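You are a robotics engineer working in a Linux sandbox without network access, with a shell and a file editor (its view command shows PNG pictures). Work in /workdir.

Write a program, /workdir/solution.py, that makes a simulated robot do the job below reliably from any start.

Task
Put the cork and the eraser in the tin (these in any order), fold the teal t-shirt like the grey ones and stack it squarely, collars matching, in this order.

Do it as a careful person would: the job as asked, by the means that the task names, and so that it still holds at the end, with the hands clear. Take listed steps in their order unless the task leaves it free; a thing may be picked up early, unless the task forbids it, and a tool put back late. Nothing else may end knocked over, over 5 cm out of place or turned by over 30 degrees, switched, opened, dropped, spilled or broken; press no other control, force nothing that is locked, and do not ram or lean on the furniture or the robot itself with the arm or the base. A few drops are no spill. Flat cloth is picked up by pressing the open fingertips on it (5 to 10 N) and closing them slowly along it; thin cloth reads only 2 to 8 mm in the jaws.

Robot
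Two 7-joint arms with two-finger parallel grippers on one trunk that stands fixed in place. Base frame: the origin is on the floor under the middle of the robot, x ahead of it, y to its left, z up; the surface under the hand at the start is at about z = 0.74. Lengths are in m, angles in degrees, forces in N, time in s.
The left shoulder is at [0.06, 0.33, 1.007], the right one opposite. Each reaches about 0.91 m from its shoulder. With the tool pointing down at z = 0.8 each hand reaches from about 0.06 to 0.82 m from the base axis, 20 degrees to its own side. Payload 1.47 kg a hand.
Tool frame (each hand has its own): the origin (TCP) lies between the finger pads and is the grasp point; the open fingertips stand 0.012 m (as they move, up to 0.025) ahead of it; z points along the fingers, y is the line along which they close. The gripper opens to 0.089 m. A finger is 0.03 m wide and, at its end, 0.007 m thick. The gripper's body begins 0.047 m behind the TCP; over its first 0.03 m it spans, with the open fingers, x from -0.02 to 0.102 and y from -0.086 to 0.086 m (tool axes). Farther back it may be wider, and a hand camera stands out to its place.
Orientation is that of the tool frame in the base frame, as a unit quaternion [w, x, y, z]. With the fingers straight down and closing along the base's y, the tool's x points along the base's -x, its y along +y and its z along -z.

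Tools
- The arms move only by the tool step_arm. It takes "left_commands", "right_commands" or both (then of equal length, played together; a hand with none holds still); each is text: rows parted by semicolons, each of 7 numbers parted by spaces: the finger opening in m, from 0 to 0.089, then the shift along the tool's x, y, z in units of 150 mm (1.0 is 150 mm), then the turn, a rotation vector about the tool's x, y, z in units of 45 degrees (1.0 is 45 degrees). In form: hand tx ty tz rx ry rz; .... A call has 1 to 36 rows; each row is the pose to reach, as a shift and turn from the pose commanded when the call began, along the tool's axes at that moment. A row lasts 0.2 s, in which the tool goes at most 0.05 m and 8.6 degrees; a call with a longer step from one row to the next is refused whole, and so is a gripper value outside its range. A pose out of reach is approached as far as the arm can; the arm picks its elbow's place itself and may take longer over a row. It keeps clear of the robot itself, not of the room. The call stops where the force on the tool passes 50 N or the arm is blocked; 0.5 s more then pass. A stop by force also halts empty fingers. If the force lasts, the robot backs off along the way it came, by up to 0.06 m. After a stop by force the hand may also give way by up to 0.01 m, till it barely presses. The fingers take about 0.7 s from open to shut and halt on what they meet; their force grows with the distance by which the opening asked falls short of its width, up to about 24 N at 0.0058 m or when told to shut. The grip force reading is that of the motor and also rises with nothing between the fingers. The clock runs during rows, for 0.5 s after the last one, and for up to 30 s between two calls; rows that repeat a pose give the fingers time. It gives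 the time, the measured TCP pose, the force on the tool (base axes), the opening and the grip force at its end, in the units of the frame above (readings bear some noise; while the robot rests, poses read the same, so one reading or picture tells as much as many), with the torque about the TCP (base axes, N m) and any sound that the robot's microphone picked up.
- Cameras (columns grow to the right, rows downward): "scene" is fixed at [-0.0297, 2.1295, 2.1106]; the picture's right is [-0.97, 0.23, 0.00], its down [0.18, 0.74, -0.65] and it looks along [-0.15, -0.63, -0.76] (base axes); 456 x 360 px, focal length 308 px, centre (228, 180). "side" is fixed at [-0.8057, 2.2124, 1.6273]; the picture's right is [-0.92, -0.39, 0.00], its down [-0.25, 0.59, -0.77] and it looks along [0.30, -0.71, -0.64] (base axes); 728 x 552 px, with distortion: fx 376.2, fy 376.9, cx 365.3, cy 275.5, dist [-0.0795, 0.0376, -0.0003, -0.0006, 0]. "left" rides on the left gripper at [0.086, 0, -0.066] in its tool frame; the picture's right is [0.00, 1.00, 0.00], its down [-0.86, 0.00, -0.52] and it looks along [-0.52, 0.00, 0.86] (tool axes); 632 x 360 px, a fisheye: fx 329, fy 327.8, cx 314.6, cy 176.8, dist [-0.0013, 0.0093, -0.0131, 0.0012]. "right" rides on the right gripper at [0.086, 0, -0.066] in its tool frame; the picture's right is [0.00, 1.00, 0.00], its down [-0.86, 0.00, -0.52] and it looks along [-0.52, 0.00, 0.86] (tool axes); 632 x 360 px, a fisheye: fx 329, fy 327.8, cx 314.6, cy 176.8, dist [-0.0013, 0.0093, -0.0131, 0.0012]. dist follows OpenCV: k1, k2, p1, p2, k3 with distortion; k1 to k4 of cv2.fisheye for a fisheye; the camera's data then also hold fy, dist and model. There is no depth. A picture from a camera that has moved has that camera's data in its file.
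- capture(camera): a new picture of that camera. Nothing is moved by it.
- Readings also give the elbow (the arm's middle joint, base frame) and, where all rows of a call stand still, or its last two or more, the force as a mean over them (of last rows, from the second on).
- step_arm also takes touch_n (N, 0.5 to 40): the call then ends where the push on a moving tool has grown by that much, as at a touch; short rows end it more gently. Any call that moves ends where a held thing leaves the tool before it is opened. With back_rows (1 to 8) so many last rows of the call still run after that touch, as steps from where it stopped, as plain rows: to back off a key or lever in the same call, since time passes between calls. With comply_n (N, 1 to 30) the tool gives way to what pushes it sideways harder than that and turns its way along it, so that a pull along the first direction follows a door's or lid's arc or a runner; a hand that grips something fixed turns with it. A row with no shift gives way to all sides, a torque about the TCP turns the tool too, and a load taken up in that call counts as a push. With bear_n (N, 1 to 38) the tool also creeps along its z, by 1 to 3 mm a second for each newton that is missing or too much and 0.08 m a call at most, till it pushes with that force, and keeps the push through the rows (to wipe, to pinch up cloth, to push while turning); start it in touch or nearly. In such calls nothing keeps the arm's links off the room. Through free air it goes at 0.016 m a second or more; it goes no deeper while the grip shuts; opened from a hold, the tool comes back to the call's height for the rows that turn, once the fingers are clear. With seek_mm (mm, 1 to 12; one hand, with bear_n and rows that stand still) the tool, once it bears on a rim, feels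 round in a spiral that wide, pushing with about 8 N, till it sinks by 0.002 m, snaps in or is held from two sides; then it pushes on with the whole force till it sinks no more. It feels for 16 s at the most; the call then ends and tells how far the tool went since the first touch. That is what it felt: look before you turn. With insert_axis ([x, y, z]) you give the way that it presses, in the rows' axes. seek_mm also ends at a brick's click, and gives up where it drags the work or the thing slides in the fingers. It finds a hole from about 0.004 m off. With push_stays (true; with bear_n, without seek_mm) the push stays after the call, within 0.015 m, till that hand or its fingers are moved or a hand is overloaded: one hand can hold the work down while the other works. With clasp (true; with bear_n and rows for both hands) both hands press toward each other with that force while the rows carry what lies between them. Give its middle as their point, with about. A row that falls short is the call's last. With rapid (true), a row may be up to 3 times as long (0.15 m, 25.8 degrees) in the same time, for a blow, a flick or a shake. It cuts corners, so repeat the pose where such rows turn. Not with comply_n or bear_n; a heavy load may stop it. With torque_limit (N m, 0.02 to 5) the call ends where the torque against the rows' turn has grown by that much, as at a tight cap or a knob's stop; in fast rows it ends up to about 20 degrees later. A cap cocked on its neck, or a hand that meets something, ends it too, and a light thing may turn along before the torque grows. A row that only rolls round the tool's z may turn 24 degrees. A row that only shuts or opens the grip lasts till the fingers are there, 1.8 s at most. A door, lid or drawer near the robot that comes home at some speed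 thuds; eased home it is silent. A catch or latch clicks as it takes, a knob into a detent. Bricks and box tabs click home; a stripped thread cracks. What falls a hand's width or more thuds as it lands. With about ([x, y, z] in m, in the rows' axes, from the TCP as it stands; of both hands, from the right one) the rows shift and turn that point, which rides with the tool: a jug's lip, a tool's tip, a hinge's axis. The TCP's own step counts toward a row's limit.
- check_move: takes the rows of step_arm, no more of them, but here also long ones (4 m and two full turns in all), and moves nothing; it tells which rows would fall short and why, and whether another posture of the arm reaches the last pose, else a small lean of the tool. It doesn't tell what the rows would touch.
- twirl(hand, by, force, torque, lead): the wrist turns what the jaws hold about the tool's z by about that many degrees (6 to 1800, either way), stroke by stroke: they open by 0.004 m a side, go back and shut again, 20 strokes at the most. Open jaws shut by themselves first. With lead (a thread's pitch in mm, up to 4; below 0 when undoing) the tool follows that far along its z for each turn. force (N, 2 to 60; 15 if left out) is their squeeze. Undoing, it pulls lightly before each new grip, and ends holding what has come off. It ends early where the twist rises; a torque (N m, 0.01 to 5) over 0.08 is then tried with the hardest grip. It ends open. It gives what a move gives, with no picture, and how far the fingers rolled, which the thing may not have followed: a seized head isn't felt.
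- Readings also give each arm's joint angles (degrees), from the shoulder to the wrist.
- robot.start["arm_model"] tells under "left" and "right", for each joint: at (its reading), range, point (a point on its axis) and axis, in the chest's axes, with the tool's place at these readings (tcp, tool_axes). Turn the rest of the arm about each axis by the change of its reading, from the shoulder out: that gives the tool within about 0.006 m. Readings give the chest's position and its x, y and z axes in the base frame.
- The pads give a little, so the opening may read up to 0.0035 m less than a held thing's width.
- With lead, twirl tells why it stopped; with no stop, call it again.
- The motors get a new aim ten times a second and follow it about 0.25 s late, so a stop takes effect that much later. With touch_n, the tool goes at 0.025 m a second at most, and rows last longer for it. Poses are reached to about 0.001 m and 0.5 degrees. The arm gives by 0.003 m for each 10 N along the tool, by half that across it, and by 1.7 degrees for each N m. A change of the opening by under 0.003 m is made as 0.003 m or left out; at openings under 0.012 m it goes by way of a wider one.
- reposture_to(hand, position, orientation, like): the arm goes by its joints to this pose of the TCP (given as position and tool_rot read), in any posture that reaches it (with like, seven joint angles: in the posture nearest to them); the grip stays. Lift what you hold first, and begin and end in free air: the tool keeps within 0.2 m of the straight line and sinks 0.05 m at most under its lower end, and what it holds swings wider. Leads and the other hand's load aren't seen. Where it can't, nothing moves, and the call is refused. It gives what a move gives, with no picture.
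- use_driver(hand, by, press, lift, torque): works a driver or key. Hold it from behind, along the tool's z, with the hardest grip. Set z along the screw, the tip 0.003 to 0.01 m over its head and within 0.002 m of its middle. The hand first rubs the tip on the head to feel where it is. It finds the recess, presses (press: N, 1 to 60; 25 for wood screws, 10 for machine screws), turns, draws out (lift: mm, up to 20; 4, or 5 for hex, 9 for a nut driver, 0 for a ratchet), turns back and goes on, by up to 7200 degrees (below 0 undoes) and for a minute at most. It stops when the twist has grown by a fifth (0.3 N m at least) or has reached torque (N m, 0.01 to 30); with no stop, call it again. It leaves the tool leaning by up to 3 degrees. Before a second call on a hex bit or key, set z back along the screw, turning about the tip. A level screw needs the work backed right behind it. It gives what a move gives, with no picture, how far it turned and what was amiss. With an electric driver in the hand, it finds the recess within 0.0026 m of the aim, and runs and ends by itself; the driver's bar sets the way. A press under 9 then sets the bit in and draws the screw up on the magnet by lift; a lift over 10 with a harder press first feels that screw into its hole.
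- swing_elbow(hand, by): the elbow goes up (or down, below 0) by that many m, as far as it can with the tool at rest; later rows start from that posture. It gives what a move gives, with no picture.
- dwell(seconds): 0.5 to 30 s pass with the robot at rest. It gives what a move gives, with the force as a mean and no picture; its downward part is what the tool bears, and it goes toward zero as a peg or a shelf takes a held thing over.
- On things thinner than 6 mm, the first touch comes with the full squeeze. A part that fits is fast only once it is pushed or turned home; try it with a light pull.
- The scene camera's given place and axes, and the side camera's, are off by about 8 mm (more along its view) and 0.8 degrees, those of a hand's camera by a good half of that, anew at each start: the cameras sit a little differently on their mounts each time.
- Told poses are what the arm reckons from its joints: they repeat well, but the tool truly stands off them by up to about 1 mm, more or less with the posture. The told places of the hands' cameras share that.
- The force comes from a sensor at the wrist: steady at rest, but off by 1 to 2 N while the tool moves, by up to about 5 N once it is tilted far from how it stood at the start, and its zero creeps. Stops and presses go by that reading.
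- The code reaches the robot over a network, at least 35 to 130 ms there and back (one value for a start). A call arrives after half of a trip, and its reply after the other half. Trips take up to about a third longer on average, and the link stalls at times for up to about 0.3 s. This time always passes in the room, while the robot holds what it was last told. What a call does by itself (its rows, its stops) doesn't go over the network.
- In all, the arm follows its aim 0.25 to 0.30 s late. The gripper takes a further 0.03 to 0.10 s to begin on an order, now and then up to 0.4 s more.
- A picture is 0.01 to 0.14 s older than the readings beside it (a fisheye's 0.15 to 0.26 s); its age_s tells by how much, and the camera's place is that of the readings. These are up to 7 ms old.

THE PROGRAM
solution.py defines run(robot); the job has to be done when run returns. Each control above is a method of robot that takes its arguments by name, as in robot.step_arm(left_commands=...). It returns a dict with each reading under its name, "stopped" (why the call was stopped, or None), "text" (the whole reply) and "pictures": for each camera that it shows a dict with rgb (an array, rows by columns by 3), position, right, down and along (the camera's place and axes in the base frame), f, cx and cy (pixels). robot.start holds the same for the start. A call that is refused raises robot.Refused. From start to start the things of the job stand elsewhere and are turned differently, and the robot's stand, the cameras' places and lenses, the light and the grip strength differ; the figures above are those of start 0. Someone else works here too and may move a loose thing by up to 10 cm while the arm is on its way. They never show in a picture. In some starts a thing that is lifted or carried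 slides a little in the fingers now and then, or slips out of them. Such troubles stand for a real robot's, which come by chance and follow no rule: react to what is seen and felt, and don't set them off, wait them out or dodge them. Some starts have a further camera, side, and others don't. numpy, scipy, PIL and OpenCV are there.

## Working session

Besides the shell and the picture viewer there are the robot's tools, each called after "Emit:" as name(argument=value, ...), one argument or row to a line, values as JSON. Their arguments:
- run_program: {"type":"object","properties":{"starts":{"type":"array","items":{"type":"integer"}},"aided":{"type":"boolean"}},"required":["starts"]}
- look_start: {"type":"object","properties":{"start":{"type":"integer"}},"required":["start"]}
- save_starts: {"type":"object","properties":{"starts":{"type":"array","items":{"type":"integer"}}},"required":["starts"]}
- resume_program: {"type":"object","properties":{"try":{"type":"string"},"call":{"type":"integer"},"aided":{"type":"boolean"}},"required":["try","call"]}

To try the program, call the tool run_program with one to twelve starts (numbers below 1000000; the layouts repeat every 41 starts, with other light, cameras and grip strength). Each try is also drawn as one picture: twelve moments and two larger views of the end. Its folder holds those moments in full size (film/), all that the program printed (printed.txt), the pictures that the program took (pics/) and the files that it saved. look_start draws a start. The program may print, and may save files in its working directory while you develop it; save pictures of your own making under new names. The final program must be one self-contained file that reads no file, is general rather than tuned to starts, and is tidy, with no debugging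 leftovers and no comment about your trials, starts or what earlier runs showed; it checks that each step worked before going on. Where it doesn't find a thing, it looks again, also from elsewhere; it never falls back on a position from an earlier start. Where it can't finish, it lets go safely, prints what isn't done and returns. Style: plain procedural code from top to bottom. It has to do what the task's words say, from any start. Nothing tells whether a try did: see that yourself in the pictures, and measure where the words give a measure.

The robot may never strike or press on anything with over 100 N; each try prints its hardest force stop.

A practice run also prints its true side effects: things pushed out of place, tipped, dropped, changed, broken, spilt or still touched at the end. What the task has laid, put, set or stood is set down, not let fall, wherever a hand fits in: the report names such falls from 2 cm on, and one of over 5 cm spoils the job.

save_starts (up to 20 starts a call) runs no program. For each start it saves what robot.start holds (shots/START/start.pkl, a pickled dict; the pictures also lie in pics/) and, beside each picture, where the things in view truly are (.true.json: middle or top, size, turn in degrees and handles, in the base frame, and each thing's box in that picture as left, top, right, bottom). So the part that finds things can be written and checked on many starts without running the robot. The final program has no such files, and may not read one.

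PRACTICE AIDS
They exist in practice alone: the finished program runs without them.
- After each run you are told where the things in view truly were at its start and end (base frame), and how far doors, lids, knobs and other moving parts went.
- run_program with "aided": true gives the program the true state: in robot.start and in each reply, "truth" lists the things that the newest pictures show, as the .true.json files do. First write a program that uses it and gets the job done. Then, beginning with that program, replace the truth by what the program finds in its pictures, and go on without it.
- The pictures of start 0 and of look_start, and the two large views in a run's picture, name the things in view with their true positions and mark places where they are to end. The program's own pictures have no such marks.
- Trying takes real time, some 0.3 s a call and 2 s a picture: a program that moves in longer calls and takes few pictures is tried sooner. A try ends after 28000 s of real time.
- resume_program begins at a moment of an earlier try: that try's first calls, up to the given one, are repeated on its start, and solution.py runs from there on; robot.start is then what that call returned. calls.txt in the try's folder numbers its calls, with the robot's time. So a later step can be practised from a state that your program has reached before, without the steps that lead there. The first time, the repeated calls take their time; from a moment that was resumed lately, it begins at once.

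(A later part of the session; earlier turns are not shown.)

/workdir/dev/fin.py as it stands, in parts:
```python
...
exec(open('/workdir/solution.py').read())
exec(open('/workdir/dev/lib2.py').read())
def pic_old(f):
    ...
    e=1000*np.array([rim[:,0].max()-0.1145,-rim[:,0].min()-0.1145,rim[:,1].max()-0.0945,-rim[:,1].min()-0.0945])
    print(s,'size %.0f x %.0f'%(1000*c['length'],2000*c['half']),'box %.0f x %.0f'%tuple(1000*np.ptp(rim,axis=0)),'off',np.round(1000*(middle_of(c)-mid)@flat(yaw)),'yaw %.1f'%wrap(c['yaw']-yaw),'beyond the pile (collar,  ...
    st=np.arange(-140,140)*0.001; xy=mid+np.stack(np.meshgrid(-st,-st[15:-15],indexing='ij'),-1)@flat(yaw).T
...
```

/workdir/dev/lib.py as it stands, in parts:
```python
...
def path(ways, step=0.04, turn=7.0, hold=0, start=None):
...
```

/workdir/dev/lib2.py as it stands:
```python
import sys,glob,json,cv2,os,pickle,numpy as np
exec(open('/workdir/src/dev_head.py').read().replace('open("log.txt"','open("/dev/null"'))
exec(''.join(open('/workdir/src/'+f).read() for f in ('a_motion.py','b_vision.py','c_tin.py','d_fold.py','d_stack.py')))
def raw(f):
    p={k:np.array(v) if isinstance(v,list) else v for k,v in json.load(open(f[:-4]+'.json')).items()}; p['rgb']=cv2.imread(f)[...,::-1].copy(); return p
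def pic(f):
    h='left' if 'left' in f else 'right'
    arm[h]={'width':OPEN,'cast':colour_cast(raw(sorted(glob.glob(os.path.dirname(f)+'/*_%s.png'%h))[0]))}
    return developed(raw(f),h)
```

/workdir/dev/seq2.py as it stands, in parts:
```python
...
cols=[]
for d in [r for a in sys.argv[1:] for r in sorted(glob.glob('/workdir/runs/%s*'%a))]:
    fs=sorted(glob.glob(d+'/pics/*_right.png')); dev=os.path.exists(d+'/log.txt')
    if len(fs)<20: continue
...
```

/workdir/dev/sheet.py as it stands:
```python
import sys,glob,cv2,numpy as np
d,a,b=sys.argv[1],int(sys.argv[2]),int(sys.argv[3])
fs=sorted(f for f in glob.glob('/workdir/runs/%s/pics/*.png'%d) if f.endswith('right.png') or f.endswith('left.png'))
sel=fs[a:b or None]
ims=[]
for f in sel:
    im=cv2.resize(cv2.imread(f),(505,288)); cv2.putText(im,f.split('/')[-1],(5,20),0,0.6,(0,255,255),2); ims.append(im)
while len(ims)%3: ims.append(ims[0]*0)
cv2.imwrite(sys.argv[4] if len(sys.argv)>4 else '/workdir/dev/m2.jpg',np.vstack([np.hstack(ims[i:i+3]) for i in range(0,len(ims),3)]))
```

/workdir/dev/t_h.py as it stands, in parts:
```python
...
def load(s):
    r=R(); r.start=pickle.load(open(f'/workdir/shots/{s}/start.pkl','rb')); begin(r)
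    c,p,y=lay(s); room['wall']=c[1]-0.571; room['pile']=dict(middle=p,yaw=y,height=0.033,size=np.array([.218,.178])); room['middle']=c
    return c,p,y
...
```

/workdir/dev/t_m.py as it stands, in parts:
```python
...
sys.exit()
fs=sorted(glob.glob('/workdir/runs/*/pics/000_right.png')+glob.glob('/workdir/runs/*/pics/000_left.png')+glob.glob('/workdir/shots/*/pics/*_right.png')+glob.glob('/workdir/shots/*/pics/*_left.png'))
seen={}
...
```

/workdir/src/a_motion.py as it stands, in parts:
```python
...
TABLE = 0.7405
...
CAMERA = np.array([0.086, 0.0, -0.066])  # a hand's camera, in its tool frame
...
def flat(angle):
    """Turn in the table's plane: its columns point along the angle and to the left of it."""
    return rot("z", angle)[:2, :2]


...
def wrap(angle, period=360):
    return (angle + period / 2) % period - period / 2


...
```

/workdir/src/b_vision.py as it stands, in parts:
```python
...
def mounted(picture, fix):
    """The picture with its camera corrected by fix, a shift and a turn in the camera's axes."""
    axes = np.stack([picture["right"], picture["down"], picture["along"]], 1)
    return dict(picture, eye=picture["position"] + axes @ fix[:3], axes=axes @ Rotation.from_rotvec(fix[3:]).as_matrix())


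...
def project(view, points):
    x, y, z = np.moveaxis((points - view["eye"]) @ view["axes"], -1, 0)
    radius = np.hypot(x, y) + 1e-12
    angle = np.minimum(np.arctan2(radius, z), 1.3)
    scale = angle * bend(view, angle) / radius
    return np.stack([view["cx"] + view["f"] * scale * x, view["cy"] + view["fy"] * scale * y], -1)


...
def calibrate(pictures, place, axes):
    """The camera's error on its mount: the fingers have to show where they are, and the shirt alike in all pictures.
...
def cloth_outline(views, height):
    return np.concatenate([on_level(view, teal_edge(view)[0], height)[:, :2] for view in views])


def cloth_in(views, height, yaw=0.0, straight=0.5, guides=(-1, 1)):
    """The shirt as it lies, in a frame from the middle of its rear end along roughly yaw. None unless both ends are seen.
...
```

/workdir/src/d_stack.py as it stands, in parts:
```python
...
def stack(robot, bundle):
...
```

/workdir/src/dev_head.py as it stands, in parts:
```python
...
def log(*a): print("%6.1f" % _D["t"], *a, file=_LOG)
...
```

View /workdir/dev/m.jpg

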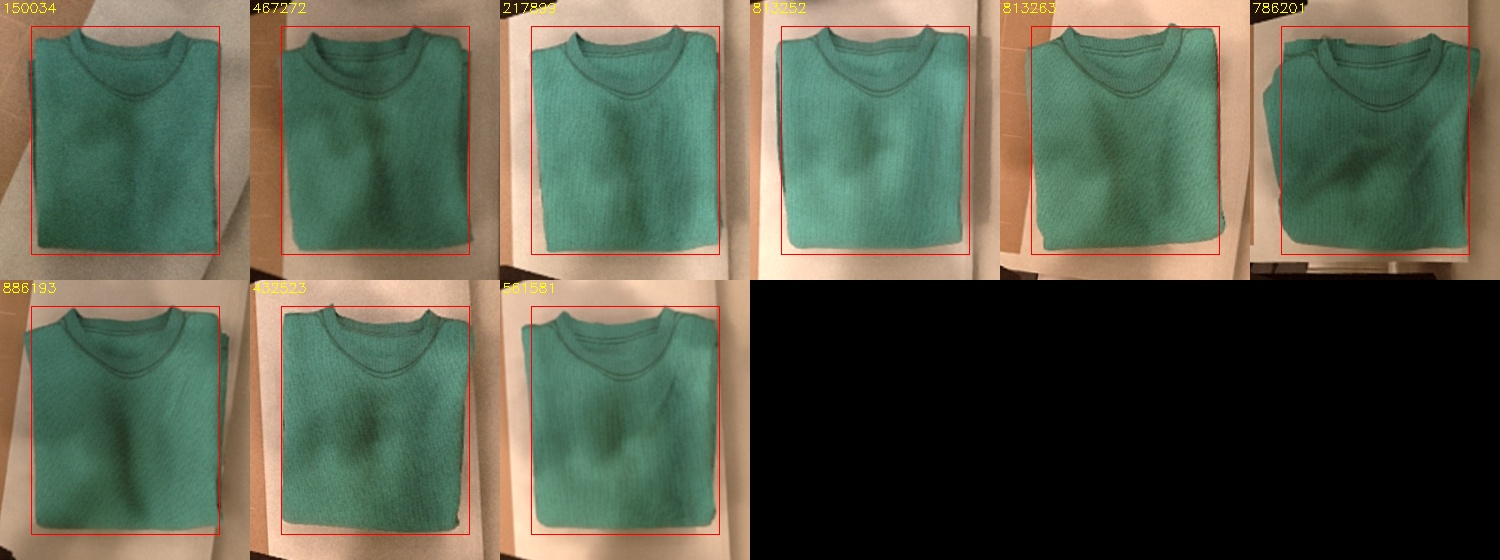

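Emit:
run_program(
  starts=[149773,539121,535863,924656,885117,591702,500268,968873,175983,303092,553409,696813],
)

```text
start 149773: the program ran to its end; ended at 329 s after 166 calls; force stops 0; side effects: none; picture: runs/079_start149773/film.png
truly, at the start (base frame, m): cork middle [0.401, -0.205, 0.757], turned -32.0 degrees; tin top [0.754, -0.316, 0.744], turned -68.0 degrees; eraser middle [0.349, 0.251, 0.748], turned 150.0 degrees; teal t-shirt middle [0.521, 0.02, 0.742], its own corners (two of the hem, then the upper outer ends) [[0.29, -0.146, 0.742], [0.289, 0.187, 0.742], [0.636, 0.273, 0.743], [0.636, -0.232, 0.743]], the middle of its top edge [0.724, 0.02, 0.742], 100% lying open; folded grey t-shirt middle [0.426, -0.428, 0.771], turned -88.0 degrees; folded grey t-shirt middle [0.436, -0.424, 0.75], turned -91.0 degrees; palette middle [0.393, 0.383, 0.749], turned -90.0 degrees; thimble cup middle [0.32, 0.381, 0.753], turned -90.0 degrees
truly, at the end (base frame, m): cork middle [0.772, -0.345, 0.761], turned -55.0 degrees; tin top [0.754, -0.316, 0.744], turned -68.0 degrees; eraser middle [0.744, -0.281, 0.752], turned 4.0 degrees; teal t-shirt middle [0.423, -0.429, 0.793], its own corners (two of the hem, then the upper outer ends) [[0.519, -0.393, 0.791], [0.512, -0.445, 0.792], [0.46, -0.378, 0.802], [0.451, -0.359, 0.804]], the middle of its top edge [0.53, -0.423, 0.784], 27% lying open; drip tray middle [0.315, 0.579, 0.746], turned -90.0 degrees; purple brush middle [0.374, 0.566, 0.756], turned 1.0 degrees; red round brush middle [0.332, 0.772, 0.756], turned 1.0 degrees; thimble cup middle [0.32, 0.443, 0.753], turned -90.0 degrees; red round brush middle [0.374, 0.772, 0.756], turned 1.0 degrees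; wooden painting handle middle [0.398, 0.453, 0.768], turned -90.0 degrees; thimble cup middle [0.32, 0.381, 0.753], turned -90.0 degrees; palette middle [0.393, 0.383, 0.749], turned -90.0 degrees; stubby brown paint pot middle [0.435, 0.877, 0.775], turned -90.0 degrees

start 539121: the program ran to its end; ended at 311 s after 154 calls; force stops 0; side effects: none; picture: runs/079_start539121/film.png
truly, at the start (base frame, m): cork middle [0.386, -0.178, 0.757], turned -106.0 degrees; tin top [0.746, -0.298, 0.744], turned -94.0 degrees; eraser middle [0.333, 0.295, 0.748], turned 4.0 degrees; teal t-shirt middle [0.471, 0.07, 0.742], its own corners (two of the hem, then the upper outer ends) [[0.24, -0.097, 0.742], [0.24, 0.236, 0.742], [0.586, 0.322, 0.743], [0.586, -0.182, 0.743]], the middle of its top edge [0.674, 0.07, 0.742], 100% lying open; folded grey t-shirt middle [0.467, -0.327, 0.771], turned -96.0 degrees; folded grey t-shirt middle [0.477, -0.33, 0.75], turned -98.0 degrees; coal store middle [0.532, 0.49, 0.774], turned -90.0 degrees; model cradle middle [0.436, 0.46, 0.747], turned -90.0 degrees; palette middle [0.343, 0.433, 0.749], turned -90.0 degrees; wooden painting handle middle [0.348, 0.503, 0.768], turned -90.0 degrees; thimble cup middle [0.27, 0.431, 0.753], turned -90.0 degrees; thimble cup middle [0.27, 0.493, 0.753], turned -90.0 degrees
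truly, at the end (base frame, m): cork middle [0.744, -0.323, 0.761], turned -122.0 degrees; tin top [0.746, -0.298, 0.744], turned -94.0 degrees; eraser middle [0.752, -0.259, 0.752], turned 6.0 degrees; teal t-shirt middle [0.46, -0.33, 0.793], its own corners (two of the hem, then the upper outer ends) [[0.562, -0.307, 0.792], [0.551, -0.362, 0.792], [0.497, -0.284, 0.8], [0.48, -0.266, 0.801]], the middle of its top edge [0.566, -0.344, 0.787], 27% lying open; purple brush middle [0.324, 0.616, 0.756], turned 1.0 degrees; drip tray middle [0.265, 0.629, 0.746], turned -90.0 degrees; wooden painting handle middle [0.348, 0.503, 0.768], turned -90.0 degrees; thimble cup middle [0.27, 0.493, 0.753], turned -90.0 degrees; thimble cup middle [0.27, 0.431, 0.753], turned -90.0 degrees; red round brush middle [0.282, 0.822, 0.756], turned 1.0 degrees; palette middle [0.343, 0.433, 0.749], turned -90.0 degrees; red round brush middle [0.324, 0.822, 0.756], turned 1.0 degrees; model cradle middle [0.436, 0.46, 0.747], turned -90.0 degrees; coal store middle [0.532, 0.49, 0.774], turned -90.0 degrees

start 535863: the program ran to its end; ended at 302 s after 160 calls; force stops 0; side effects: none; picture: runs/079_start535863/film.png
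truly, at the start (base frame, m): cork middle [0.297, -0.217, 0.757], turned -174.0 degrees; tin top [0.642, -0.347, 0.744], turned -113.0 degrees; eraser middle [0.35, 0.347, 0.748], turned 146.0 degrees; teal t-shirt middle [0.471, 0.07, 0.742], its own corners (two of the hem, then the upper outer ends) [[0.24, -0.097, 0.742], [0.24, 0.236, 0.742], [0.586, 0.322, 0.743], [0.586, -0.182, 0.743]], the middle of its top edge [0.674, 0.07, 0.742], 100% lying open; folded grey t-shirt middle [0.4, -0.368, 0.771], turned -89.0 degrees; folded grey t-shirt middle [0.41, -0.364, 0.75], turned -91.0 degrees; palette middle [0.343, 0.433, 0.749], turned -90.0 degrees; model cradle middle [0.436, 0.46, 0.747], turned -90.0 degrees; thimble cup middle [0.27, 0.431, 0.753], turned -90.0 degrees; coal store middle [0.532, 0.49, 0.774], turned -90.0 degrees; wooden painting handle middle [0.348, 0.503, 0.768], turned -90.0 degrees; tin middle [0.642, -0.347, 0.75], turned -113.0 degrees; thimble cup middle [0.27, 0.493, 0.753], turned -90.0 degrees
truly, at the end (base frame, m): cork middle [0.632, -0.372, 0.761], turned 155.0 degrees; tin top [0.642, -0.347, 0.744], turned -113.0 degrees; eraser middle [0.654, -0.309, 0.752], turned 92.0 degrees; teal t-shirt middle [0.395, -0.371, 0.794], its own corners (two of the hem, then the upper outer ends) [[0.488, -0.353, 0.792], [0.481, -0.389, 0.793], [0.431, -0.319, 0.8], [0.417, -0.33, 0.803]], the middle of its top edge [0.502, -0.37, 0.783], 26% lying open; purple brush middle [0.324, 0.616, 0.756], turned 1.0 degrees; drip tray middle [0.265, 0.629, 0.746], turned -90.0 degrees; wooden painting handle middle [0.348, 0.503, 0.768], turned -90.0 degrees; thimble cup middle [0.27, 0.493, 0.753], turned -90.0 degrees; thimble cup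 middle [0.27, 0.431, 0.753], turned -90.0 degrees; red round brush middle [0.282, 0.822, 0.756], turned 1.0 degrees; palette middle [0.343, 0.433, 0.749], turned -90.0 degrees; red round brush middle [0.324, 0.822, 0.756], turned 1.0 degrees; model cradle middle [0.436, 0.46, 0.747], turned -90.0 degrees; coal store middle [0.532, 0.49, 0.774], turned -90.0 degrees

start 924656: the program ran to its end; ended at 312 s after 157 calls; force stops 0; side effects: none; picture: runs/079_start924656/film.png
truly, at the start (base frame, m): cork middle [0.396, -0.179, 0.757], turned -78.0 degrees; tin top [0.706, -0.255, 0.744], turned -108.0 degrees; eraser middle [0.245, 0.295, 0.748], turned -155.0 degrees; teal t-shirt middle [0.471, 0.07, 0.742], its own corners (two of the hem, then the upper outer ends) [[0.24, -0.096, 0.742], [0.239, 0.237, 0.742], [0.586, 0.323, 0.743], [0.586, -0.182, 0.743]], the middle of its top edge [0.674, 0.07, 0.742], 100% lying open; folded grey t-shirt middle [0.429, -0.343, 0.771], turned -83.0 degrees; folded grey t-shirt middle [0.441, -0.334, 0.75], turned -86.0 degrees; tin middle [0.706, -0.255, 0.75], turned -108.0 degrees; palette middle [0.343, 0.433, 0.749], turned -90.0 degrees; model cradle middle [0.436, 0.46, 0.747], turned -90.0 degrees; thimble cup middle [0.27, 0.431, 0.753], turned -90.0 degrees; coal store middle [0.532, 0.49, 0.774], turned -90.0 degrees; wooden painting handle middle [0.348, 0.503, 0.768], turned -90.0 degrees; thimble cup middle [0.27, 0.493, 0.753], turned -90.0 degrees
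truly, at the end (base frame, m): cork middle [0.698, -0.281, 0.761], turned -97.0 degrees; tin top [0.706, -0.255, 0.744], turned -108.0 degrees; eraser middle [0.722, -0.219, 0.752], turned -171.0 degrees; teal t-shirt middle [0.424, -0.341, 0.794], its own corners (two of the hem, then the upper outer ends) [[0.516, -0.3, 0.792], [0.509, -0.354, 0.794], [0.451, -0.294, 0.8], [0.441, -0.272, 0.806]], the middle of its top edge [0.531, -0.336, 0.783], 27% lying open; purple brush middle [0.324, 0.616, 0.756], turned 1.0 degrees; drip tray middle [0.265, 0.629, 0.746], turned -90.0 degrees; wooden painting handle middle [0.348, 0.503, 0.768], turned -90.0 degrees; thimble cup middle [0.27, 0.493, 0.753], turned -90.0 degrees; thimble cup middle [0.27, 0.431, 0.753], turned -90.0 degrees; palette middle [0.343, 0.433, 0.749], turned -90.0 degrees; red round brush middle [0.324, 0.822, 0.756], turned 1.0 degrees; model cradle middle [0.436, 0.46, 0.747], turned -90.0 degrees; coal store middle [0.532, 0.49, 0.774], turned -90.0 degrees

start 885117: the program ran to its end; ended at 328 s after 167 calls; force stops 0; side effects: none; picture: runs/079_start885117/film.png
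truly, at the start (base frame, m): cork middle [0.51, -0.207, 0.757], turned -146.0 degrees; tin top [0.736, -0.343, 0.744], turned -59.0 degrees; eraser middle [0.346, 0.354, 0.748], turned -172.0 degrees; teal t-shirt middle [0.521, 0.07, 0.742], its own corners (two of the hem, then the upper outer ends) [[0.29, -0.097, 0.742], [0.29, 0.236, 0.742], [0.636, 0.322, 0.743], [0.636, -0.182, 0.743]], the middle of its top edge [0.724, 0.07, 0.742], 100% lying open; folded grey t-shirt middle [0.444, -0.377, 0.771], turned -88.0 degrees; folded grey t-shirt middle [0.455, -0.372, 0.75], turned -90.0 degrees; palette middle [0.393, 0.433, 0.749], turned -90.0 degrees; thimble cup middle [0.32, 0.431, 0.753], turned -90.0 degrees; model cradle middle [0.486, 0.46, 0.747], turned -90.0 degrees; wooden painting handle middle [0.398, 0.503, 0.768], turned -90.0 degrees
truly, at the end (base frame, m): cork middle [0.759, -0.367, 0.761], turned -173.0 degrees; tin top [0.737, -0.343, 0.744], turned -59.0 degrees; eraser middle [0.722, -0.307, 0.752], turned -178.0 degrees; teal t-shirt middle [0.438, -0.38, 0.794], its own corners (two of the hem, then the upper outer ends) [[0.535, -0.343, 0.792], [0.522, -0.41, 0.792], [0.463, -0.345, 0.806], [0.465, -0.344, 0.804]], the middle of its top edge [0.546, -0.381, 0.784], 28% lying open; drip tray middle [0.315, 0.629, 0.746], turned -90.0 degrees; purple brush middle [0.374, 0.616, 0.756], turned 1.0 degrees; thimble cup middle [0.32, 0.493, 0.753], turned -90.0 degrees; wooden painting handle middle [0.398, 0.503, 0.768], turned -90.0 degrees; thimble cup middle [0.32, 0.431, 0.753], turned -90.0 degrees; red round brush middle [0.332, 0.822, 0.756], turned 1.0 degrees; red round brush middle [0.374, 0.822, 0.756], turned 1.0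 degrees; palette middle [0.393, 0.433, 0.749], turned -90.0 degrees; model cradle middle [0.486, 0.46, 0.747], turned -90.0 degrees

start 591702: the program ran to its end; ended at 327 s after 159 calls; force stops 0; side effects: none; picture: runs/079_start591702/film.png
truly, at the start (base frame, m): cork middle [0.317, -0.17, 0.757], turned -17.0 degrees; tin top [0.718, -0.293, 0.744], turned -126.0 degrees; eraser middle [0.437, 0.332, 0.748], turned 85.0 degrees; teal t-shirt middle [0.471, 0.07, 0.742], its own corners (two of the hem, then the upper outer ends) [[0.24, -0.097, 0.742], [0.24, 0.236, 0.742], [0.586, 0.322, 0.743], [0.586, -0.182, 0.743]], the middle of its top edge [0.674, 0.07, 0.742], 100% lying open; folded grey t-shirt middle [0.388, -0.369, 0.771], turned -89.0 degrees; folded grey t-shirt middle [0.398, -0.366, 0.75], turned -92.0 degrees; tin middle [0.718, -0.293, 0.75], turned -126.0 degrees; palette middle [0.343, 0.433, 0.749], turned -90.0 degrees; model cradle middle [0.436, 0.46, 0.747], turned -90.0 degrees; thimble cup middle [0.27, 0.431, 0.753], turned -90.0 degrees; coal store middle [0.532, 0.49, 0.774], turned -90.0 degrees; wooden painting handle middle [0.348, 0.503, 0.768], turned -90.0 degrees
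truly, at the end (base frame, m): cork middle [0.704, -0.313, 0.761], turned -46.0 degrees; tin top [0.719, -0.293, 0.744], turned -126.0 degrees; eraser middle [0.738, -0.265, 0.752], turned 6.0 degrees; teal t-shirt middle [0.381, -0.37, 0.794], its own corners (two of the hem, then the upper outer ends) [[0.477, -0.352, 0.792], [0.471, -0.398, 0.792], [0.414, -0.322, 0.803], [0.391, -0.305, 0.806]], the middle of its top edge [0.488, -0.369, 0.786], 26% lying open; purple brush middle [0.324, 0.616, 0.756], turned 1.0 degrees; drip tray middle [0.265, 0.629, 0.746], turned -90.0 degrees; wooden painting handle middle [0.348, 0.503, 0.768], turned -90.0 degrees; thimble cup middle [0.27, 0.493, 0.753], turned -90.0 degrees; thimble cup middle [0.27, 0.431, 0.753], turned -90.0 degrees; red round brush middle [0.282, 0.822, 0.756], turned 1.0 degrees; palette middle [0.343, 0.433, 0.749], turned -90.0 degrees; red round brush middle [0.324, 0.822, 0.756], turned 1.0 degrees; model cradle middle [0.436, 0.46, 0.747], turned -90.0 degrees; coal store middle [0.532, 0.49, 0.774], turned -90.0 degrees

start 500268: the program ran to its end; ended at 361 s after 183 calls; force stops 0; side effects: none; picture: runs/079_start500268/film.png
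truly, at the start (base frame, m): cork middle [0.444, -0.175, 0.757], turned -88.0 degrees; tin top [0.723, -0.33, 0.744], turned -90.0 degrees; eraser middle [0.453, 0.243, 0.748], turned -109.0 degrees; teal t-shirt middle [0.571, 0.02, 0.742], its own corners (two of the hem, then the upper outer ends) [[0.34, -0.146, 0.742], [0.339, 0.187, 0.742], [0.686, 0.273, 0.743], [0.686, -0.232, 0.743]], the middle of its top edge [0.774, 0.02, 0.742], 100% lying open; folded grey t-shirt middle [0.505, -0.376, 0.771], turned -92.0 degrees; folded grey t-shirt middle [0.515, -0.375, 0.75], turned -94.0 degrees; palette middle [0.443, 0.383, 0.749], turned -90.0 degrees; thimble cup middle [0.37, 0.381, 0.753], turned -90.0 degrees; model cradle middle [0.536, 0.41, 0.747], turned -90.0 degrees; wooden painting handle middle [0.448, 0.453, 0.768], turned -90.0 degrees; thimble cup middle [0.37, 0.443, 0.753], turned -90.0 degrees; coal store middle [0.632, 0.44, 0.774], turned -90.0 degrees
truly, at the end (base frame, m): cork middle [0.726, -0.379, 0.761], turned -110.0 degrees; tin top [0.727, -0.348, 0.744], turned -89.0 degrees; eraser middle [0.73, -0.317, 0.752], turned -176.0 degrees; teal t-shirt middle [0.498, -0.377, 0.794], its own corners (two of the hem, then the upper outer ends) [[0.596, -0.349, 0.791], [0.594, -0.402, 0.796], [0.523, -0.328, 0.798], [0.527, -0.345, 0.804]], the middle of its top edge [0.602, -0.38, 0.788], 26% lying open; drip tray middle [0.365, 0.579, 0.746], turned -90.0 degrees; purple brush middle [0.424, 0.566, 0.756], turned 1.0 degrees; red round brush middle [0.382, 0.772, 0.756], turned 1.0 degrees; thimble cup middle [0.37, 0.443, 0.753], turned -90.0 degrees; red round brush middle [0.424, 0.772, 0.756], turned 1.0 degrees; wooden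 painting handle middle [0.448, 0.453, 0.768], turned -90.0 degrees; thimble cup middle [0.37, 0.381, 0.753], turned -90.0 degrees

start 968873: the program ran to its end; ended at 330 s after 169 calls; force stops 0; side effects: none; picture: runs/079_start968873/film.png
truly, at the start (base frame, m): cork middle [0.505, -0.217, 0.757], turned -6.0 degrees; tin top [0.695, -0.352, 0.744], turned -79.0 degrees; eraser middle [0.407, 0.318, 0.748], turned 170.0 degrees; teal t-shirt middle [0.521, 0.02, 0.742], its own corners (two of the hem, then the upper outer ends) [[0.29, -0.147, 0.742], [0.29, 0.186, 0.742], [0.636, 0.272, 0.743], [0.636, -0.232, 0.743]], the middle of its top edge [0.724, 0.02, 0.742], 100% lying open; palette middle [0.393, 0.383, 0.749], turned -90.0 degrees; folded grey t-shirt middle [0.438, -0.415, 0.771], turned -95.0 degrees; thimble cup middle [0.32, 0.381, 0.753], turned -90.0 degrees; model cradle middle [0.486, 0.41, 0.747], turned -90.0 degrees; folded grey t-shirt middle [0.448, -0.417, 0.75], turned -98.0 degrees; wooden painting handle middle [0.398, 0.453, 0.768], turned -90.0 degrees; coal store middle [0.582, 0.44, 0.774], turned -90.0 degrees; thimble cup middle [0.32, 0.443, 0.753], turned -90.0 degrees
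truly, at the end (base frame, m): cork middle [0.707, -0.384, 0.761], turned -25.0 degrees; tin top [0.695, -0.352, 0.744], turned -79.0 degrees; eraser middle [0.69, -0.316, 0.752], turned 91.0 degrees; teal t-shirt middle [0.434, -0.413, 0.794], its own corners (two of the hem, then the upper outer ends) [[0.533, -0.383, 0.792], [0.52, -0.435, 0.792], [0.466, -0.363, 0.805], [0.458, -0.368, 0.805]], the middle of its top edge [0.539, -0.421, 0.788], 27% lying open; drip tray middle [0.315, 0.579, 0.746], turned -90.0 degrees; purple brush middle [0.374, 0.566, 0.756], turned 1.0 degrees; red round brush middle [0.332, 0.772, 0.756], turned 1.0 degrees; thimble cup middle [0.32, 0.443, 0.753], turned -90.0 degrees; red round brush middle [0.374, 0.772, 0.756], turned 1.0 degrees; wooden painting handle middle [0.398, 0.453, 0.768], turned -90.0 degrees; thimble cup middle [0.32, 0.381, 0.753], turned -90.0 degrees; palette middle [0.393, 0.383, 0.749], turned -90.0 degrees; stubby brown paint pot middle [0.435, 0.877, 0.775], turned -90.0 degrees

start 175983: the program ran to its end; ended at 310 s after 156 calls; force stops 0; side effects: none; picture: runs/079_start175983/film.png
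truly, at the start (base frame, m): cork middle [0.32, -0.166, 0.757], turned -106.0 degrees; tin top [0.652, -0.258, 0.744], turned -89.0 degrees; eraser middle [0.432, 0.354, 0.748], turned -26.0 degrees; teal t-shirt middle [0.471, 0.07, 0.742], its own corners (two of the hem, then the upper outer ends) [[0.24, -0.096, 0.742], [0.239, 0.237, 0.742], [0.586, 0.323, 0.743], [0.586, -0.182, 0.743]], the middle of its top edge [0.674, 0.07, 0.742], 100% lying open; folded grey t-shirt middle [0.364, -0.332, 0.771], turned -108.0 degrees; folded grey t-shirt middle [0.373, -0.33, 0.75], turned -111.0 degrees; tin middle [0.652, -0.258, 0.75], turned -89.0 degrees; palette middle [0.343, 0.433, 0.749], turned -90.0 degrees; model cradle middle [0.436, 0.46, 0.747], turned -90.0 degrees; thimble cup middle [0.27, 0.431, 0.753], turned -90.0 degrees; wooden painting handle middle [0.348, 0.503, 0.768], turned -90.0 degrees; coal store middle [0.532, 0.49, 0.774], turned -90.0 degrees; thimble cup middle [0.27, 0.493, 0.753], turned -90.0 degrees
truly, at the end (base frame, m): cork middle [0.658, -0.29, 0.761], turned -135.0 degrees; tin top [0.652, -0.258, 0.744], turned -89.0 degrees; eraser middle [0.652, -0.222, 0.752], turned -79.0 degrees; teal t-shirt middle [0.358, -0.326, 0.794], its own corners (two of the hem, then the upper outer ends) [[0.46, -0.33, 0.792], [0.434, -0.379, 0.793], [0.405, -0.277, 0.803], [0.398, -0.278, 0.8]], the middle of its top edge [0.461, -0.36, 0.786], 27% lying open; purple brush middle [0.324, 0.616, 0.756], turned 1.0 degrees; drip tray middle [0.265, 0.629, 0.746], turned -90.0 degrees; wooden painting handle middle [0.348, 0.503, 0.768], turned -90.0 degrees; thimble cup middle [0.27, 0.493, 0.753], turned -90.0 degrees; thimble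 cup middle [0.27, 0.431, 0.753], turned -90.0 degrees; red round brush middle [0.282, 0.822, 0.756], turned 1.0 degrees; palette middle [0.343, 0.433, 0.749], turned -90.0 degrees; red round brush middle [0.324, 0.822, 0.756], turned 1.0 degrees; model cradle middle [0.436, 0.46, 0.747], turned -90.0 degrees; coal store middle [0.532, 0.49, 0.774], turned -90.0 degrees

start 303092: the program ran to its end; ended at 305 s after 157 calls; force stops 0; side effects: none; picture: runs/079_start303092/film.png
truly, at the start (base frame, m): cork middle [0.42, -0.122, 0.757], turned -55.0 degrees; tin top [0.697, -0.286, 0.744], turned -91.0 degrees; eraser middle [0.256, 0.272, 0.748], turned -64.0 degrees; teal t-shirt middle [0.471, 0.07, 0.742], its own corners (two of the hem, then the upper outer ends) [[0.24, -0.097, 0.742], [0.24, 0.236, 0.742], [0.586, 0.322, 0.743], [0.586, -0.182, 0.743]], the middle of its top edge [0.674, 0.07, 0.742], 100% lying open; coal store middle [0.532, 0.49, 0.774], turned -90.0 degrees; model cradle middle [0.436, 0.46, 0.747], turned -90.0 degrees; folded grey t-shirt middle [0.375, -0.337, 0.771], turned -78.0 degrees; folded grey t-shirt middle [0.385, -0.324, 0.75], turned -81.0 degrees; palette middle [0.343, 0.433, 0.749], turned -90.0 degrees; wooden painting handle middle [0.348, 0.503, 0.768], turned -90.0 degrees; thimble cup middle [0.27, 0.431, 0.753], turned -90.0 degrees; tin middle [0.697, -0.286, 0.75], turned -91.0 degrees; thimble cup middle [0.27, 0.493, 0.753], turned -90.0 degrees
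truly, at the end (base frame, m): cork middle [0.694, -0.316, 0.761], turned -83.0 degrees; tin top [0.697, -0.286, 0.744], turned -91.0 degrees; eraser middle [0.701, -0.248, 0.752], turned -173.0 degrees; teal t-shirt middle [0.363, -0.339, 0.795], its own corners (two of the hem, then the upper outer ends) [[0.453, -0.294, 0.794], [0.456, -0.349, 0.791], [0.376, -0.291, 0.801], [0.374, -0.313, 0.806]], the middle of its top edge [0.468, -0.313, 0.788], 27% lying open; purple brush middle [0.324, 0.616, 0.756], turned 1.0 degrees; drip tray middle [0.265, 0.629, 0.746], turned -90.0 degrees; wooden painting handle middle [0.348, 0.503, 0.768], turned -90.0 degrees; thimble cup middle [0.27, 0.493, 0.753], turned -90.0 degrees; thimble cup middle [0.27, 0.431, 0.753], turned -90.0 degrees; red round brush middle [0.282, 0.822, 0.756], turned 1.0 degrees; palette middle [0.343, 0.433, 0.749], turned -90.0 degrees; red round brush middle [0.324, 0.822, 0.756], turned 1.0 degrees; model cradle middle [0.436, 0.46, 0.747], turned -90.0 degrees; coal store middle [0.532, 0.49, 0.774], turned -90.0 degrees

start 553409: the program ran to its end; ended at 325 s after 167 calls; force stops 0; side effects: none; picture: runs/079_start553409/film.png
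truly, at the start (base frame, m): cork middle [0.345, -0.155, 0.757], turned 8.0 degrees; tin top [0.743, -0.332, 0.744], turned -113.0 degrees; eraser middle [0.369, 0.288, 0.748], turned -103.0 degrees; teal t-shirt middle [0.521, 0.07, 0.742], its own corners (two of the hem, then the upper outer ends) [[0.29, -0.097, 0.742], [0.29, 0.236, 0.742], [0.636, 0.322, 0.743], [0.636, -0.182, 0.743]], the middle of its top edge [0.724, 0.07, 0.742], 100% lying open; folded grey t-shirt middle [0.48, -0.334, 0.771], turned -94.0 degrees; folded grey t-shirt middle [0.49, -0.334, 0.75], turned -96.0 degrees; palette middle [0.393, 0.433, 0.749], turned -90.0 degrees; model cradle middle [0.486, 0.46, 0.747], turned -90.0 degrees; thimble cup middle [0.32, 0.431, 0.753], turned -90.0 degrees; tin middle [0.743, -0.332, 0.75], turned -113.0 degrees; coal store middle [0.582, 0.49, 0.774], turned -90.0 degrees; wooden painting handle middle [0.398, 0.503, 0.768], turned -90.0 degrees
truly, at the end (base frame, m): cork middle [0.737, -0.359, 0.761], turned -26.0 degrees; tin top [0.743, -0.332, 0.744], turned -113.0 degrees; eraser middle [0.755, -0.297, 0.752], turned -178.0 degrees; teal t-shirt middle [0.47, -0.334, 0.794], its own corners (two of the hem, then the upper outer ends) [[0.572, -0.298, 0.792], [0.567, -0.354, 0.796], [0.497, -0.284, 0.798], [0.482, -0.293, 0.802]], the middle of its top edge [0.575, -0.341, 0.794], 26% lying open; drip tray middle [0.315, 0.629, 0.746], turned -90.0 degrees; purple brush middle [0.374, 0.616, 0.756], turned 1.0 degrees; thimble cup middle [0.32, 0.493, 0.753], turned -90.0 degrees; wooden painting handle middle [0.398, 0.503, 0.768], turned -90.0 degrees; thimble cup middle [0.32, 0.431, 0.753], turned -90.0 degrees; red round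 brush middle [0.332, 0.822, 0.756], turned 1.0 degrees; red round brush middle [0.374, 0.822, 0.756], turned 1.0 degrees; palette middle [0.393, 0.433, 0.749], turned -90.0 degrees; model cradle middle [0.486, 0.46, 0.747], turned -90.0 degrees

start 696813: the program ran to its end; ended at 311 s after 158 calls; force stops 0; side effects: none; picture: runs/079_start696813/film.png
truly, at the start (base frame, m): cork middle [0.294, -0.181, 0.757], turned 57.0 degrees; tin top [0.683, -0.31, 0.744], turned -71.0 degrees; eraser middle [0.4, 0.349, 0.748], turned -103.0 degrees; teal t-shirt middle [0.471, 0.07, 0.742], its own corners (two of the hem, then the upper outer ends) [[0.24, -0.097, 0.742], [0.24, 0.236, 0.742], [0.586, 0.322, 0.743], [0.586, -0.182, 0.743]], the middle of its top edge [0.674, 0.07, 0.742], 100% lying open; folded grey t-shirt middle [0.393, -0.374, 0.771], turned -87.0 degrees; folded grey t-shirt middle [0.404, -0.368, 0.75], turned -89.0 degrees; tin middle [0.683, -0.31, 0.75], turned -71.0 degrees; palette middle [0.343, 0.433, 0.749], turned -90.0 degrees; model cradle middle [0.436, 0.46, 0.747], turned -90.0 degrees; thimble cup middle [0.27, 0.431, 0.753], turned -90.0 degrees; coal store middle [0.532, 0.49, 0.774], turned -90.0 degrees; wooden painting handle middle [0.348, 0.503, 0.768], turned -90.0 degrees
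truly, at the end (base frame, m): cork middle [0.698, -0.338, 0.761], turned 26.0 degrees; tin top [0.683, -0.31, 0.744], turned -71.0 degrees; eraser middle [0.673, -0.274, 0.752], turned -175.0 degrees; teal t-shirt middle [0.383, -0.368, 0.794], its own corners (two of the hem, then the upper outer ends) [[0.479, -0.326, 0.792], [0.476, -0.383, 0.796], [0.407, -0.324, 0.801], [0.389, -0.298, 0.808]], the middle of its top edge [0.49, -0.357, 0.788], 27% lying open; purple brush middle [0.324, 0.616, 0.756], turned 1.0 degrees; drip tray middle [0.265, 0.629, 0.746], turned -90.0 degrees; wooden painting handle middle [0.348, 0.503, 0.768], turned -90.0 degrees; thimble cup middle [0.27, 0.493, 0.753], turned -90.0 degrees; thimble cup middle [0.27, 0.431, 0.753], turned -90.0 degrees; red round brush middle [0.282, 0.822, 0.756], turned 1.0 degrees; palette middle [0.343, 0.433, 0.749], turned -90.0 degrees; red round brush middle [0.324, 0.822, 0.756], turned 1.0 degrees; model cradle middle [0.436, 0.46, 0.747], turned -90.0 degrees; coal store middle [0.532, 0.49, 0.774], turned -90.0 degrees
```

```bash
cd /workdir/dev; cat > fin2.py <<'E'
# judge runs from saved pictures; the pile's true place comes from piles.pkl by layout
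exec(open('/workdir/dev/lib2.py').read())
if not os.path.exists('piles.pkl'):
    P={}
    for f in glob.glob('/workdir/shots/*/pics/*.true.json'):
        for t in json.load(open(f))['things']:
            if t['name'].startswith('folded') and t['centre'][2]>0.76: P[int(f.split('/')[3])%41]=(t['centre'][0],t['centre'][1],t['yaw'])
    pickle.dump(P,open('piles.pkl','wb'))
PL=pickle.load(open('piles.pkl','rb')); tiles=[]
for r in [r for a in sys.argv[1:] for r in sorted(glob.glob('/workdir/runs/%s*'%a))]:
    s=r.split('start')[1]; x,y,yaw=PL[int(s)%41]; yaw+=90; mid=np.array([x,y]); dev=os.path.exists(r+'/log.txt')
    fs=sorted(glob.glob(r+'/pics/*_right.png')+glob.glob(r+'/pics/*_left.png')); cam=fs[-1].split('_')[-1]; fs=[f for f in fs if f.endswith(cam)]
    P=[pic(f) for f in fs[:4]]; p=P[0]
    ax=np.stack([p['right'],p['down'],p['along']],1)@np.linalg.inv(np.array([[0,1,0],[-0.857,0,-0.515],[-0.515,0,0.857]]).T)
    fix=calibrate(P,p['position']-ax@CAMERA,ax); v=mounted(pic(fs[-1-dev]),fix)
    c=cloth_in([v],0.057,yaw,0.8); rim=(cloth_outline([v],0.057)-mid)@flat(yaw)
    if c is None: print(s,'NONE'); continue
    e=1000*np.array([rim[:,0].max()-0.1145,-rim[:,0].min()-0.1145,rim[:,1].max()-0.0945,-rim[:,1].min()-0.0945])
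    print(s,'pile',x,y,yaw,'size %.0f x %.0f'%(1000*c['length'],2000*c['half']),'box %.0f x %.0f'%tuple(1000*np.ptp(rim,axis=0)),'yaw %.1f'%wrap(c['yaw']-yaw),'beyond (collar fold left right)',np.round(e),len(fs)-dev,'pics')
    st=np.arange(-140,140)*0.001; xy=mid+np.stack(np.meshgrid(-st,-st[15:-15],indexing='ij'),-1)@flat(yaw).T
    px=project(v,np.dstack([xy,np.full(xy.shape[:2],TABLE+0.057)])).astype(np.float32)
    im=np.ascontiguousarray(cv2.remap(v['rgb'],px[...,0],px[...,1],cv2.INTER_CUBIC)); im=cv2.convertScaleAbs(im,alpha=1.3)
    cv2.rectangle(im,(125-94,140-114),(125+94,140+114),(255,0,0),1); cv2.putText(im,s,(2,12),0,0.45,(255,255,0),1); tiles.append(im)
while len(tiles)%6: tiles.append(tiles[0]*0)
cv2.imwrite('/workdir/dev/m.jpg',np.vstack([np.hstack(tiles[i:i+6]) for i in range(0,len(tiles),6)])[...,::-1])
E
python3 fin2.py 079; python3 sheet.py 074_start786201 -6 0; grep -h "!!\|refused\|not pressed" ../runs/079*/log.txt | cut -c1-170; grep -v "swing\|plan\|picture" ../runs/079_start500268/log.txt | head -42 | cut -c1-190
```

```text
149773 pile 0.426 -0.428 2.0 size 221 x 183 box 222 x 194 yaw 2.2 beyond (collar fold left right) [ 1. -8.  5.  0.] 29 pics
175983 pile 0.364 -0.332 -18.0 size 222 x 182 box 226 x 195 yaw -0.2 beyond (collar fold left right) [-1. -2.  4.  2.] 28 pics
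303092 pile 0.375 -0.336 12.0 size 224 x 179 box 230 x 187 yaw 1.9 beyond (collar fold left right) [-4.  4. -2. -0.] 28 pics
500268 pile 0.505 -0.376 -2.0 size 222 x 183 box 227 x 189 yaw 1.1 beyond (collar fold left right) [ 2. -4. -0.  0.] 31 pics
535863 pile 0.4 -0.368 1.0 size 221 x 179 box 224 x 187 yaw 1.0 beyond (collar fold left right) [ 2. -7. -0. -1.] 28 pics
539121 pile 0.467 -0.327 -6.0 size 223 x 185 box 222 x 200 yaw 3.2 beyond (collar fold left right) [-2. -6.  5.  5.] 28 pics
553409 pile 0.48 -0.334 -4.0 size 220 x 185 box 228 x 193 yaw 2.7 beyond (collar fold left right) [ 0. -1.  1.  3.] 29 pics
591702 pile 0.388 -0.369 1.0 size 222 x 179 box 225 x 188 yaw 0.8 beyond (collar fold left right) [-1. -3.  0. -1.] 28 pics
696813 pile 0.393 -0.374 3.0 size 223 x 183 box 228 x 199 yaw 3.6 beyond (collar fold left right) [-0. -0. 12. -2.] 28 pics
885117 pile 0.444 -0.377 2.0 size 223 x 181 box 230 x 196 yaw -2.2 beyond (collar fold left right) [ 2. -1. -2.  9.] 29 pics
924656 pile 0.429 -0.343 7.0 size 223 x 184 box 227 x 195 yaw -0.1 beyond (collar fold left right) [ 2. -4.  5.  1.] 28 pics
968873 pile 0.438 -0.415 -5.0 size 218 x 181 box 221 x 192 yaw 2.2 beyond (collar fold left right) [-2. -6.  5. -2.] 29 pics
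  40.9 !! new posture for carrying
 116.2 refused left [   7.   46.   37.   72.  -27.   71. -136.] [-56. -26.  -0. 123.  -0.  83. -57.]
   0.0 calibrated [ 3.0631 -5.8887 -7.3671] [ 0.0806 -0.0109 -0.3105] True
   0.0 calibrated [ 1.9274  1.1548 -3.7847] [-0.0369 -0.0382 -0.4353] True
  12.0 calibrated [ 1.9421  1.3052 -4.1422] [ 0.0803 -0.0073 -0.5511] True
  21.2 survey [0.5604 0.0235] -0.5511911083836692 {'middle': array([ 0.5051, -0.3766]), 'yaw': -0.9304055065566956, 'height': 0.027380242234097192, 'size': array([0.222 , 0.1816]), 'score': 
  21.2 == checkpoint survey
  31.8 tin {'middle': array([ 0.7197, -0.3256]), 'yaw': 88, 'score': 0.9314208}
  31.8 grip 1 right 0.0
  35.9 hover cork [ 0.4456 -0.1736] {'middle': array([ 0.4417, -0.1766]), 'yaw': 22.802095413208008, 'rank': 2.0697416225338} opening 0.06
  37.1 low {'middle': array([ 0.4402, -0.1773]), 'yaw': 18.300113677978516, 'rank': 1.9725132194272779}
  41.0 gripped 0.0272
  49.4 play ended: short 0.0079 stopped in row 7 (right hand): the force on the tool changed by as much as was asked; the commanded pose now lies on the row's line, as far along as t
  49.4 set down at -0.0002
  57.0 tin {'middle': array([ 0.7264, -0.3334]), 'yaw': 92, 'score': 0.94678277}
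  57.0 after carry cork [ 0.7186 -0.3596] {'middle': array([ 0.7247, -0.3642]), 'yaw': 90.18148051202297, 'rank': 1.3236711494719553}
  57.0 grip 1 right 0.0
  61.7 hover eraser [0.4535 0.2454] {'middle': array([0.4527, 0.2416]), 'yaw': 70.72014617919922, 'rank': 2.4648128874573594} opening 0.055
  62.9 low {'middle': array([0.4527, 0.2411]), 'yaw': 71.75409698486328, 'rank': 1.9335646353865372}
  66.8 gripped 0.0212
  76.6 play ended: short 0.0070 stopped in row 7 (right hand): the force on the tool changed by as much as was asked; the commanded pose now lies on the row's line, as far along as t
  76.6 set down at -0.0014
  84.3 tin {'middle': array([ 0.7203, -0.3262]), 'yaw': 88, 'score': 0.97763497}
  84.3 after carry eraser [ 0.7252 -0.2994] {'middle': array([ 0.7287, -0.3   ]), 'yaw': 1.6254009008407593, 'rank': 1.4674994835717519}
  84.3 == checkpoint tin
  87.7 cloth [0.3397 0.0197] yaw 0.1 len 0.4493 half 0.1659
  87.7    left  [166. 166. 166. 166. 166. 166. 213. 241. 259. 211. 132.] right [166. 166. 166. 166. 166. 166. 214. 243. 259. 211. 131.]
  87.7    end   [435. 448. 443. 436. 435. 437. 444. 447. 435.]
  97.0 still there? 307 [0.0009 0.0053 0.0301]
 101.8 pressed | l tip=[0.6743 0.26   0.0024] F=[-1.5  0.4  6.9] w=0.0340 | r tip=[0.3596 0.1734 0.0017] F=[-1.7 -1.2  6.4] w=0.0344
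 104.5 pinched | l tip=[0.6752 0.2434 0.0014] F=[-0.7  1.5  6.5] w=0.0028 | r tip=[0.36   0.1571 0.002 ] F=[-0.8  0.6  6.5] w=0.0040
 110.1 over | l tip=[ 0.6719 -0.0115  0.0147] F=[0.  0.  0.4] w=0.0028 | r tip=[0.3596 0.0532 0.013 ] F=[-0.4 -0.1  0. ] w=0.0040
 125.0    posture right [ 42.   1.   3. 107. -27.  53.  58.] [ 20.   1.  25. 107. -28.  53.  58.]
 127.8 cloth [ 0.338 -0.017] yaw -0.5 len 0.4463 half 0.1254
 127.8    left  [125. 125. 125. 126. 125. 126. 128. 129. 129. 129. 129.] right [126. 126. 126. 125. 126. 126. 172. 200. 217. 169.  90.]
 127.8    end   [417. 425. 432. 445. 443. 436. 433. 434. 440.]
 130.3 still there? 338 [0.0016 0.0019 0.0021]
 135.1 pressed | l tip=[0.2499 0.62   0.3152] F=[-0.1 -0.4  0.2] w=0.0260 | r tip=[ 0.6725 -0.2193  0.0141] F=[0.1 0.1 5.5] w=0.0336
 137.8 pinched | l tip=[0.2499 0.6199 0.3152] F=[-0.2 -0.3  0.3] w=0.0260 | r tip=[ 0.6723 -0.2042  0.0125] F=[-0.4 -2.1  4.8] w=0.0000
 147.7 cloth [ 0.3378 -0.017 ] yaw 0.2 len 0.4467 half 0.1249
 147.7    left  [123. 125. 125. 125. 125. 125. 126. 128. 127. 127. 128.] right [125. 125. 125. 125. 125. 125. 172. 199. 213. 165.  87.]
 147.7    end   [417. 425. 433. 445. 442. 435. 433. 435. 440.]
 150.9 still there? 301 [0.0017 0.002  0.0022]
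 156.4 pressed | l tip=[0.2498 0.62   0.3152] F=[ 0.  -0.4  0. ] w=0.0260 | r tip=[ 0.6659 -0.2106  0.002 ] F=[-2.7 -0.9  6.4] w=0.0344
```

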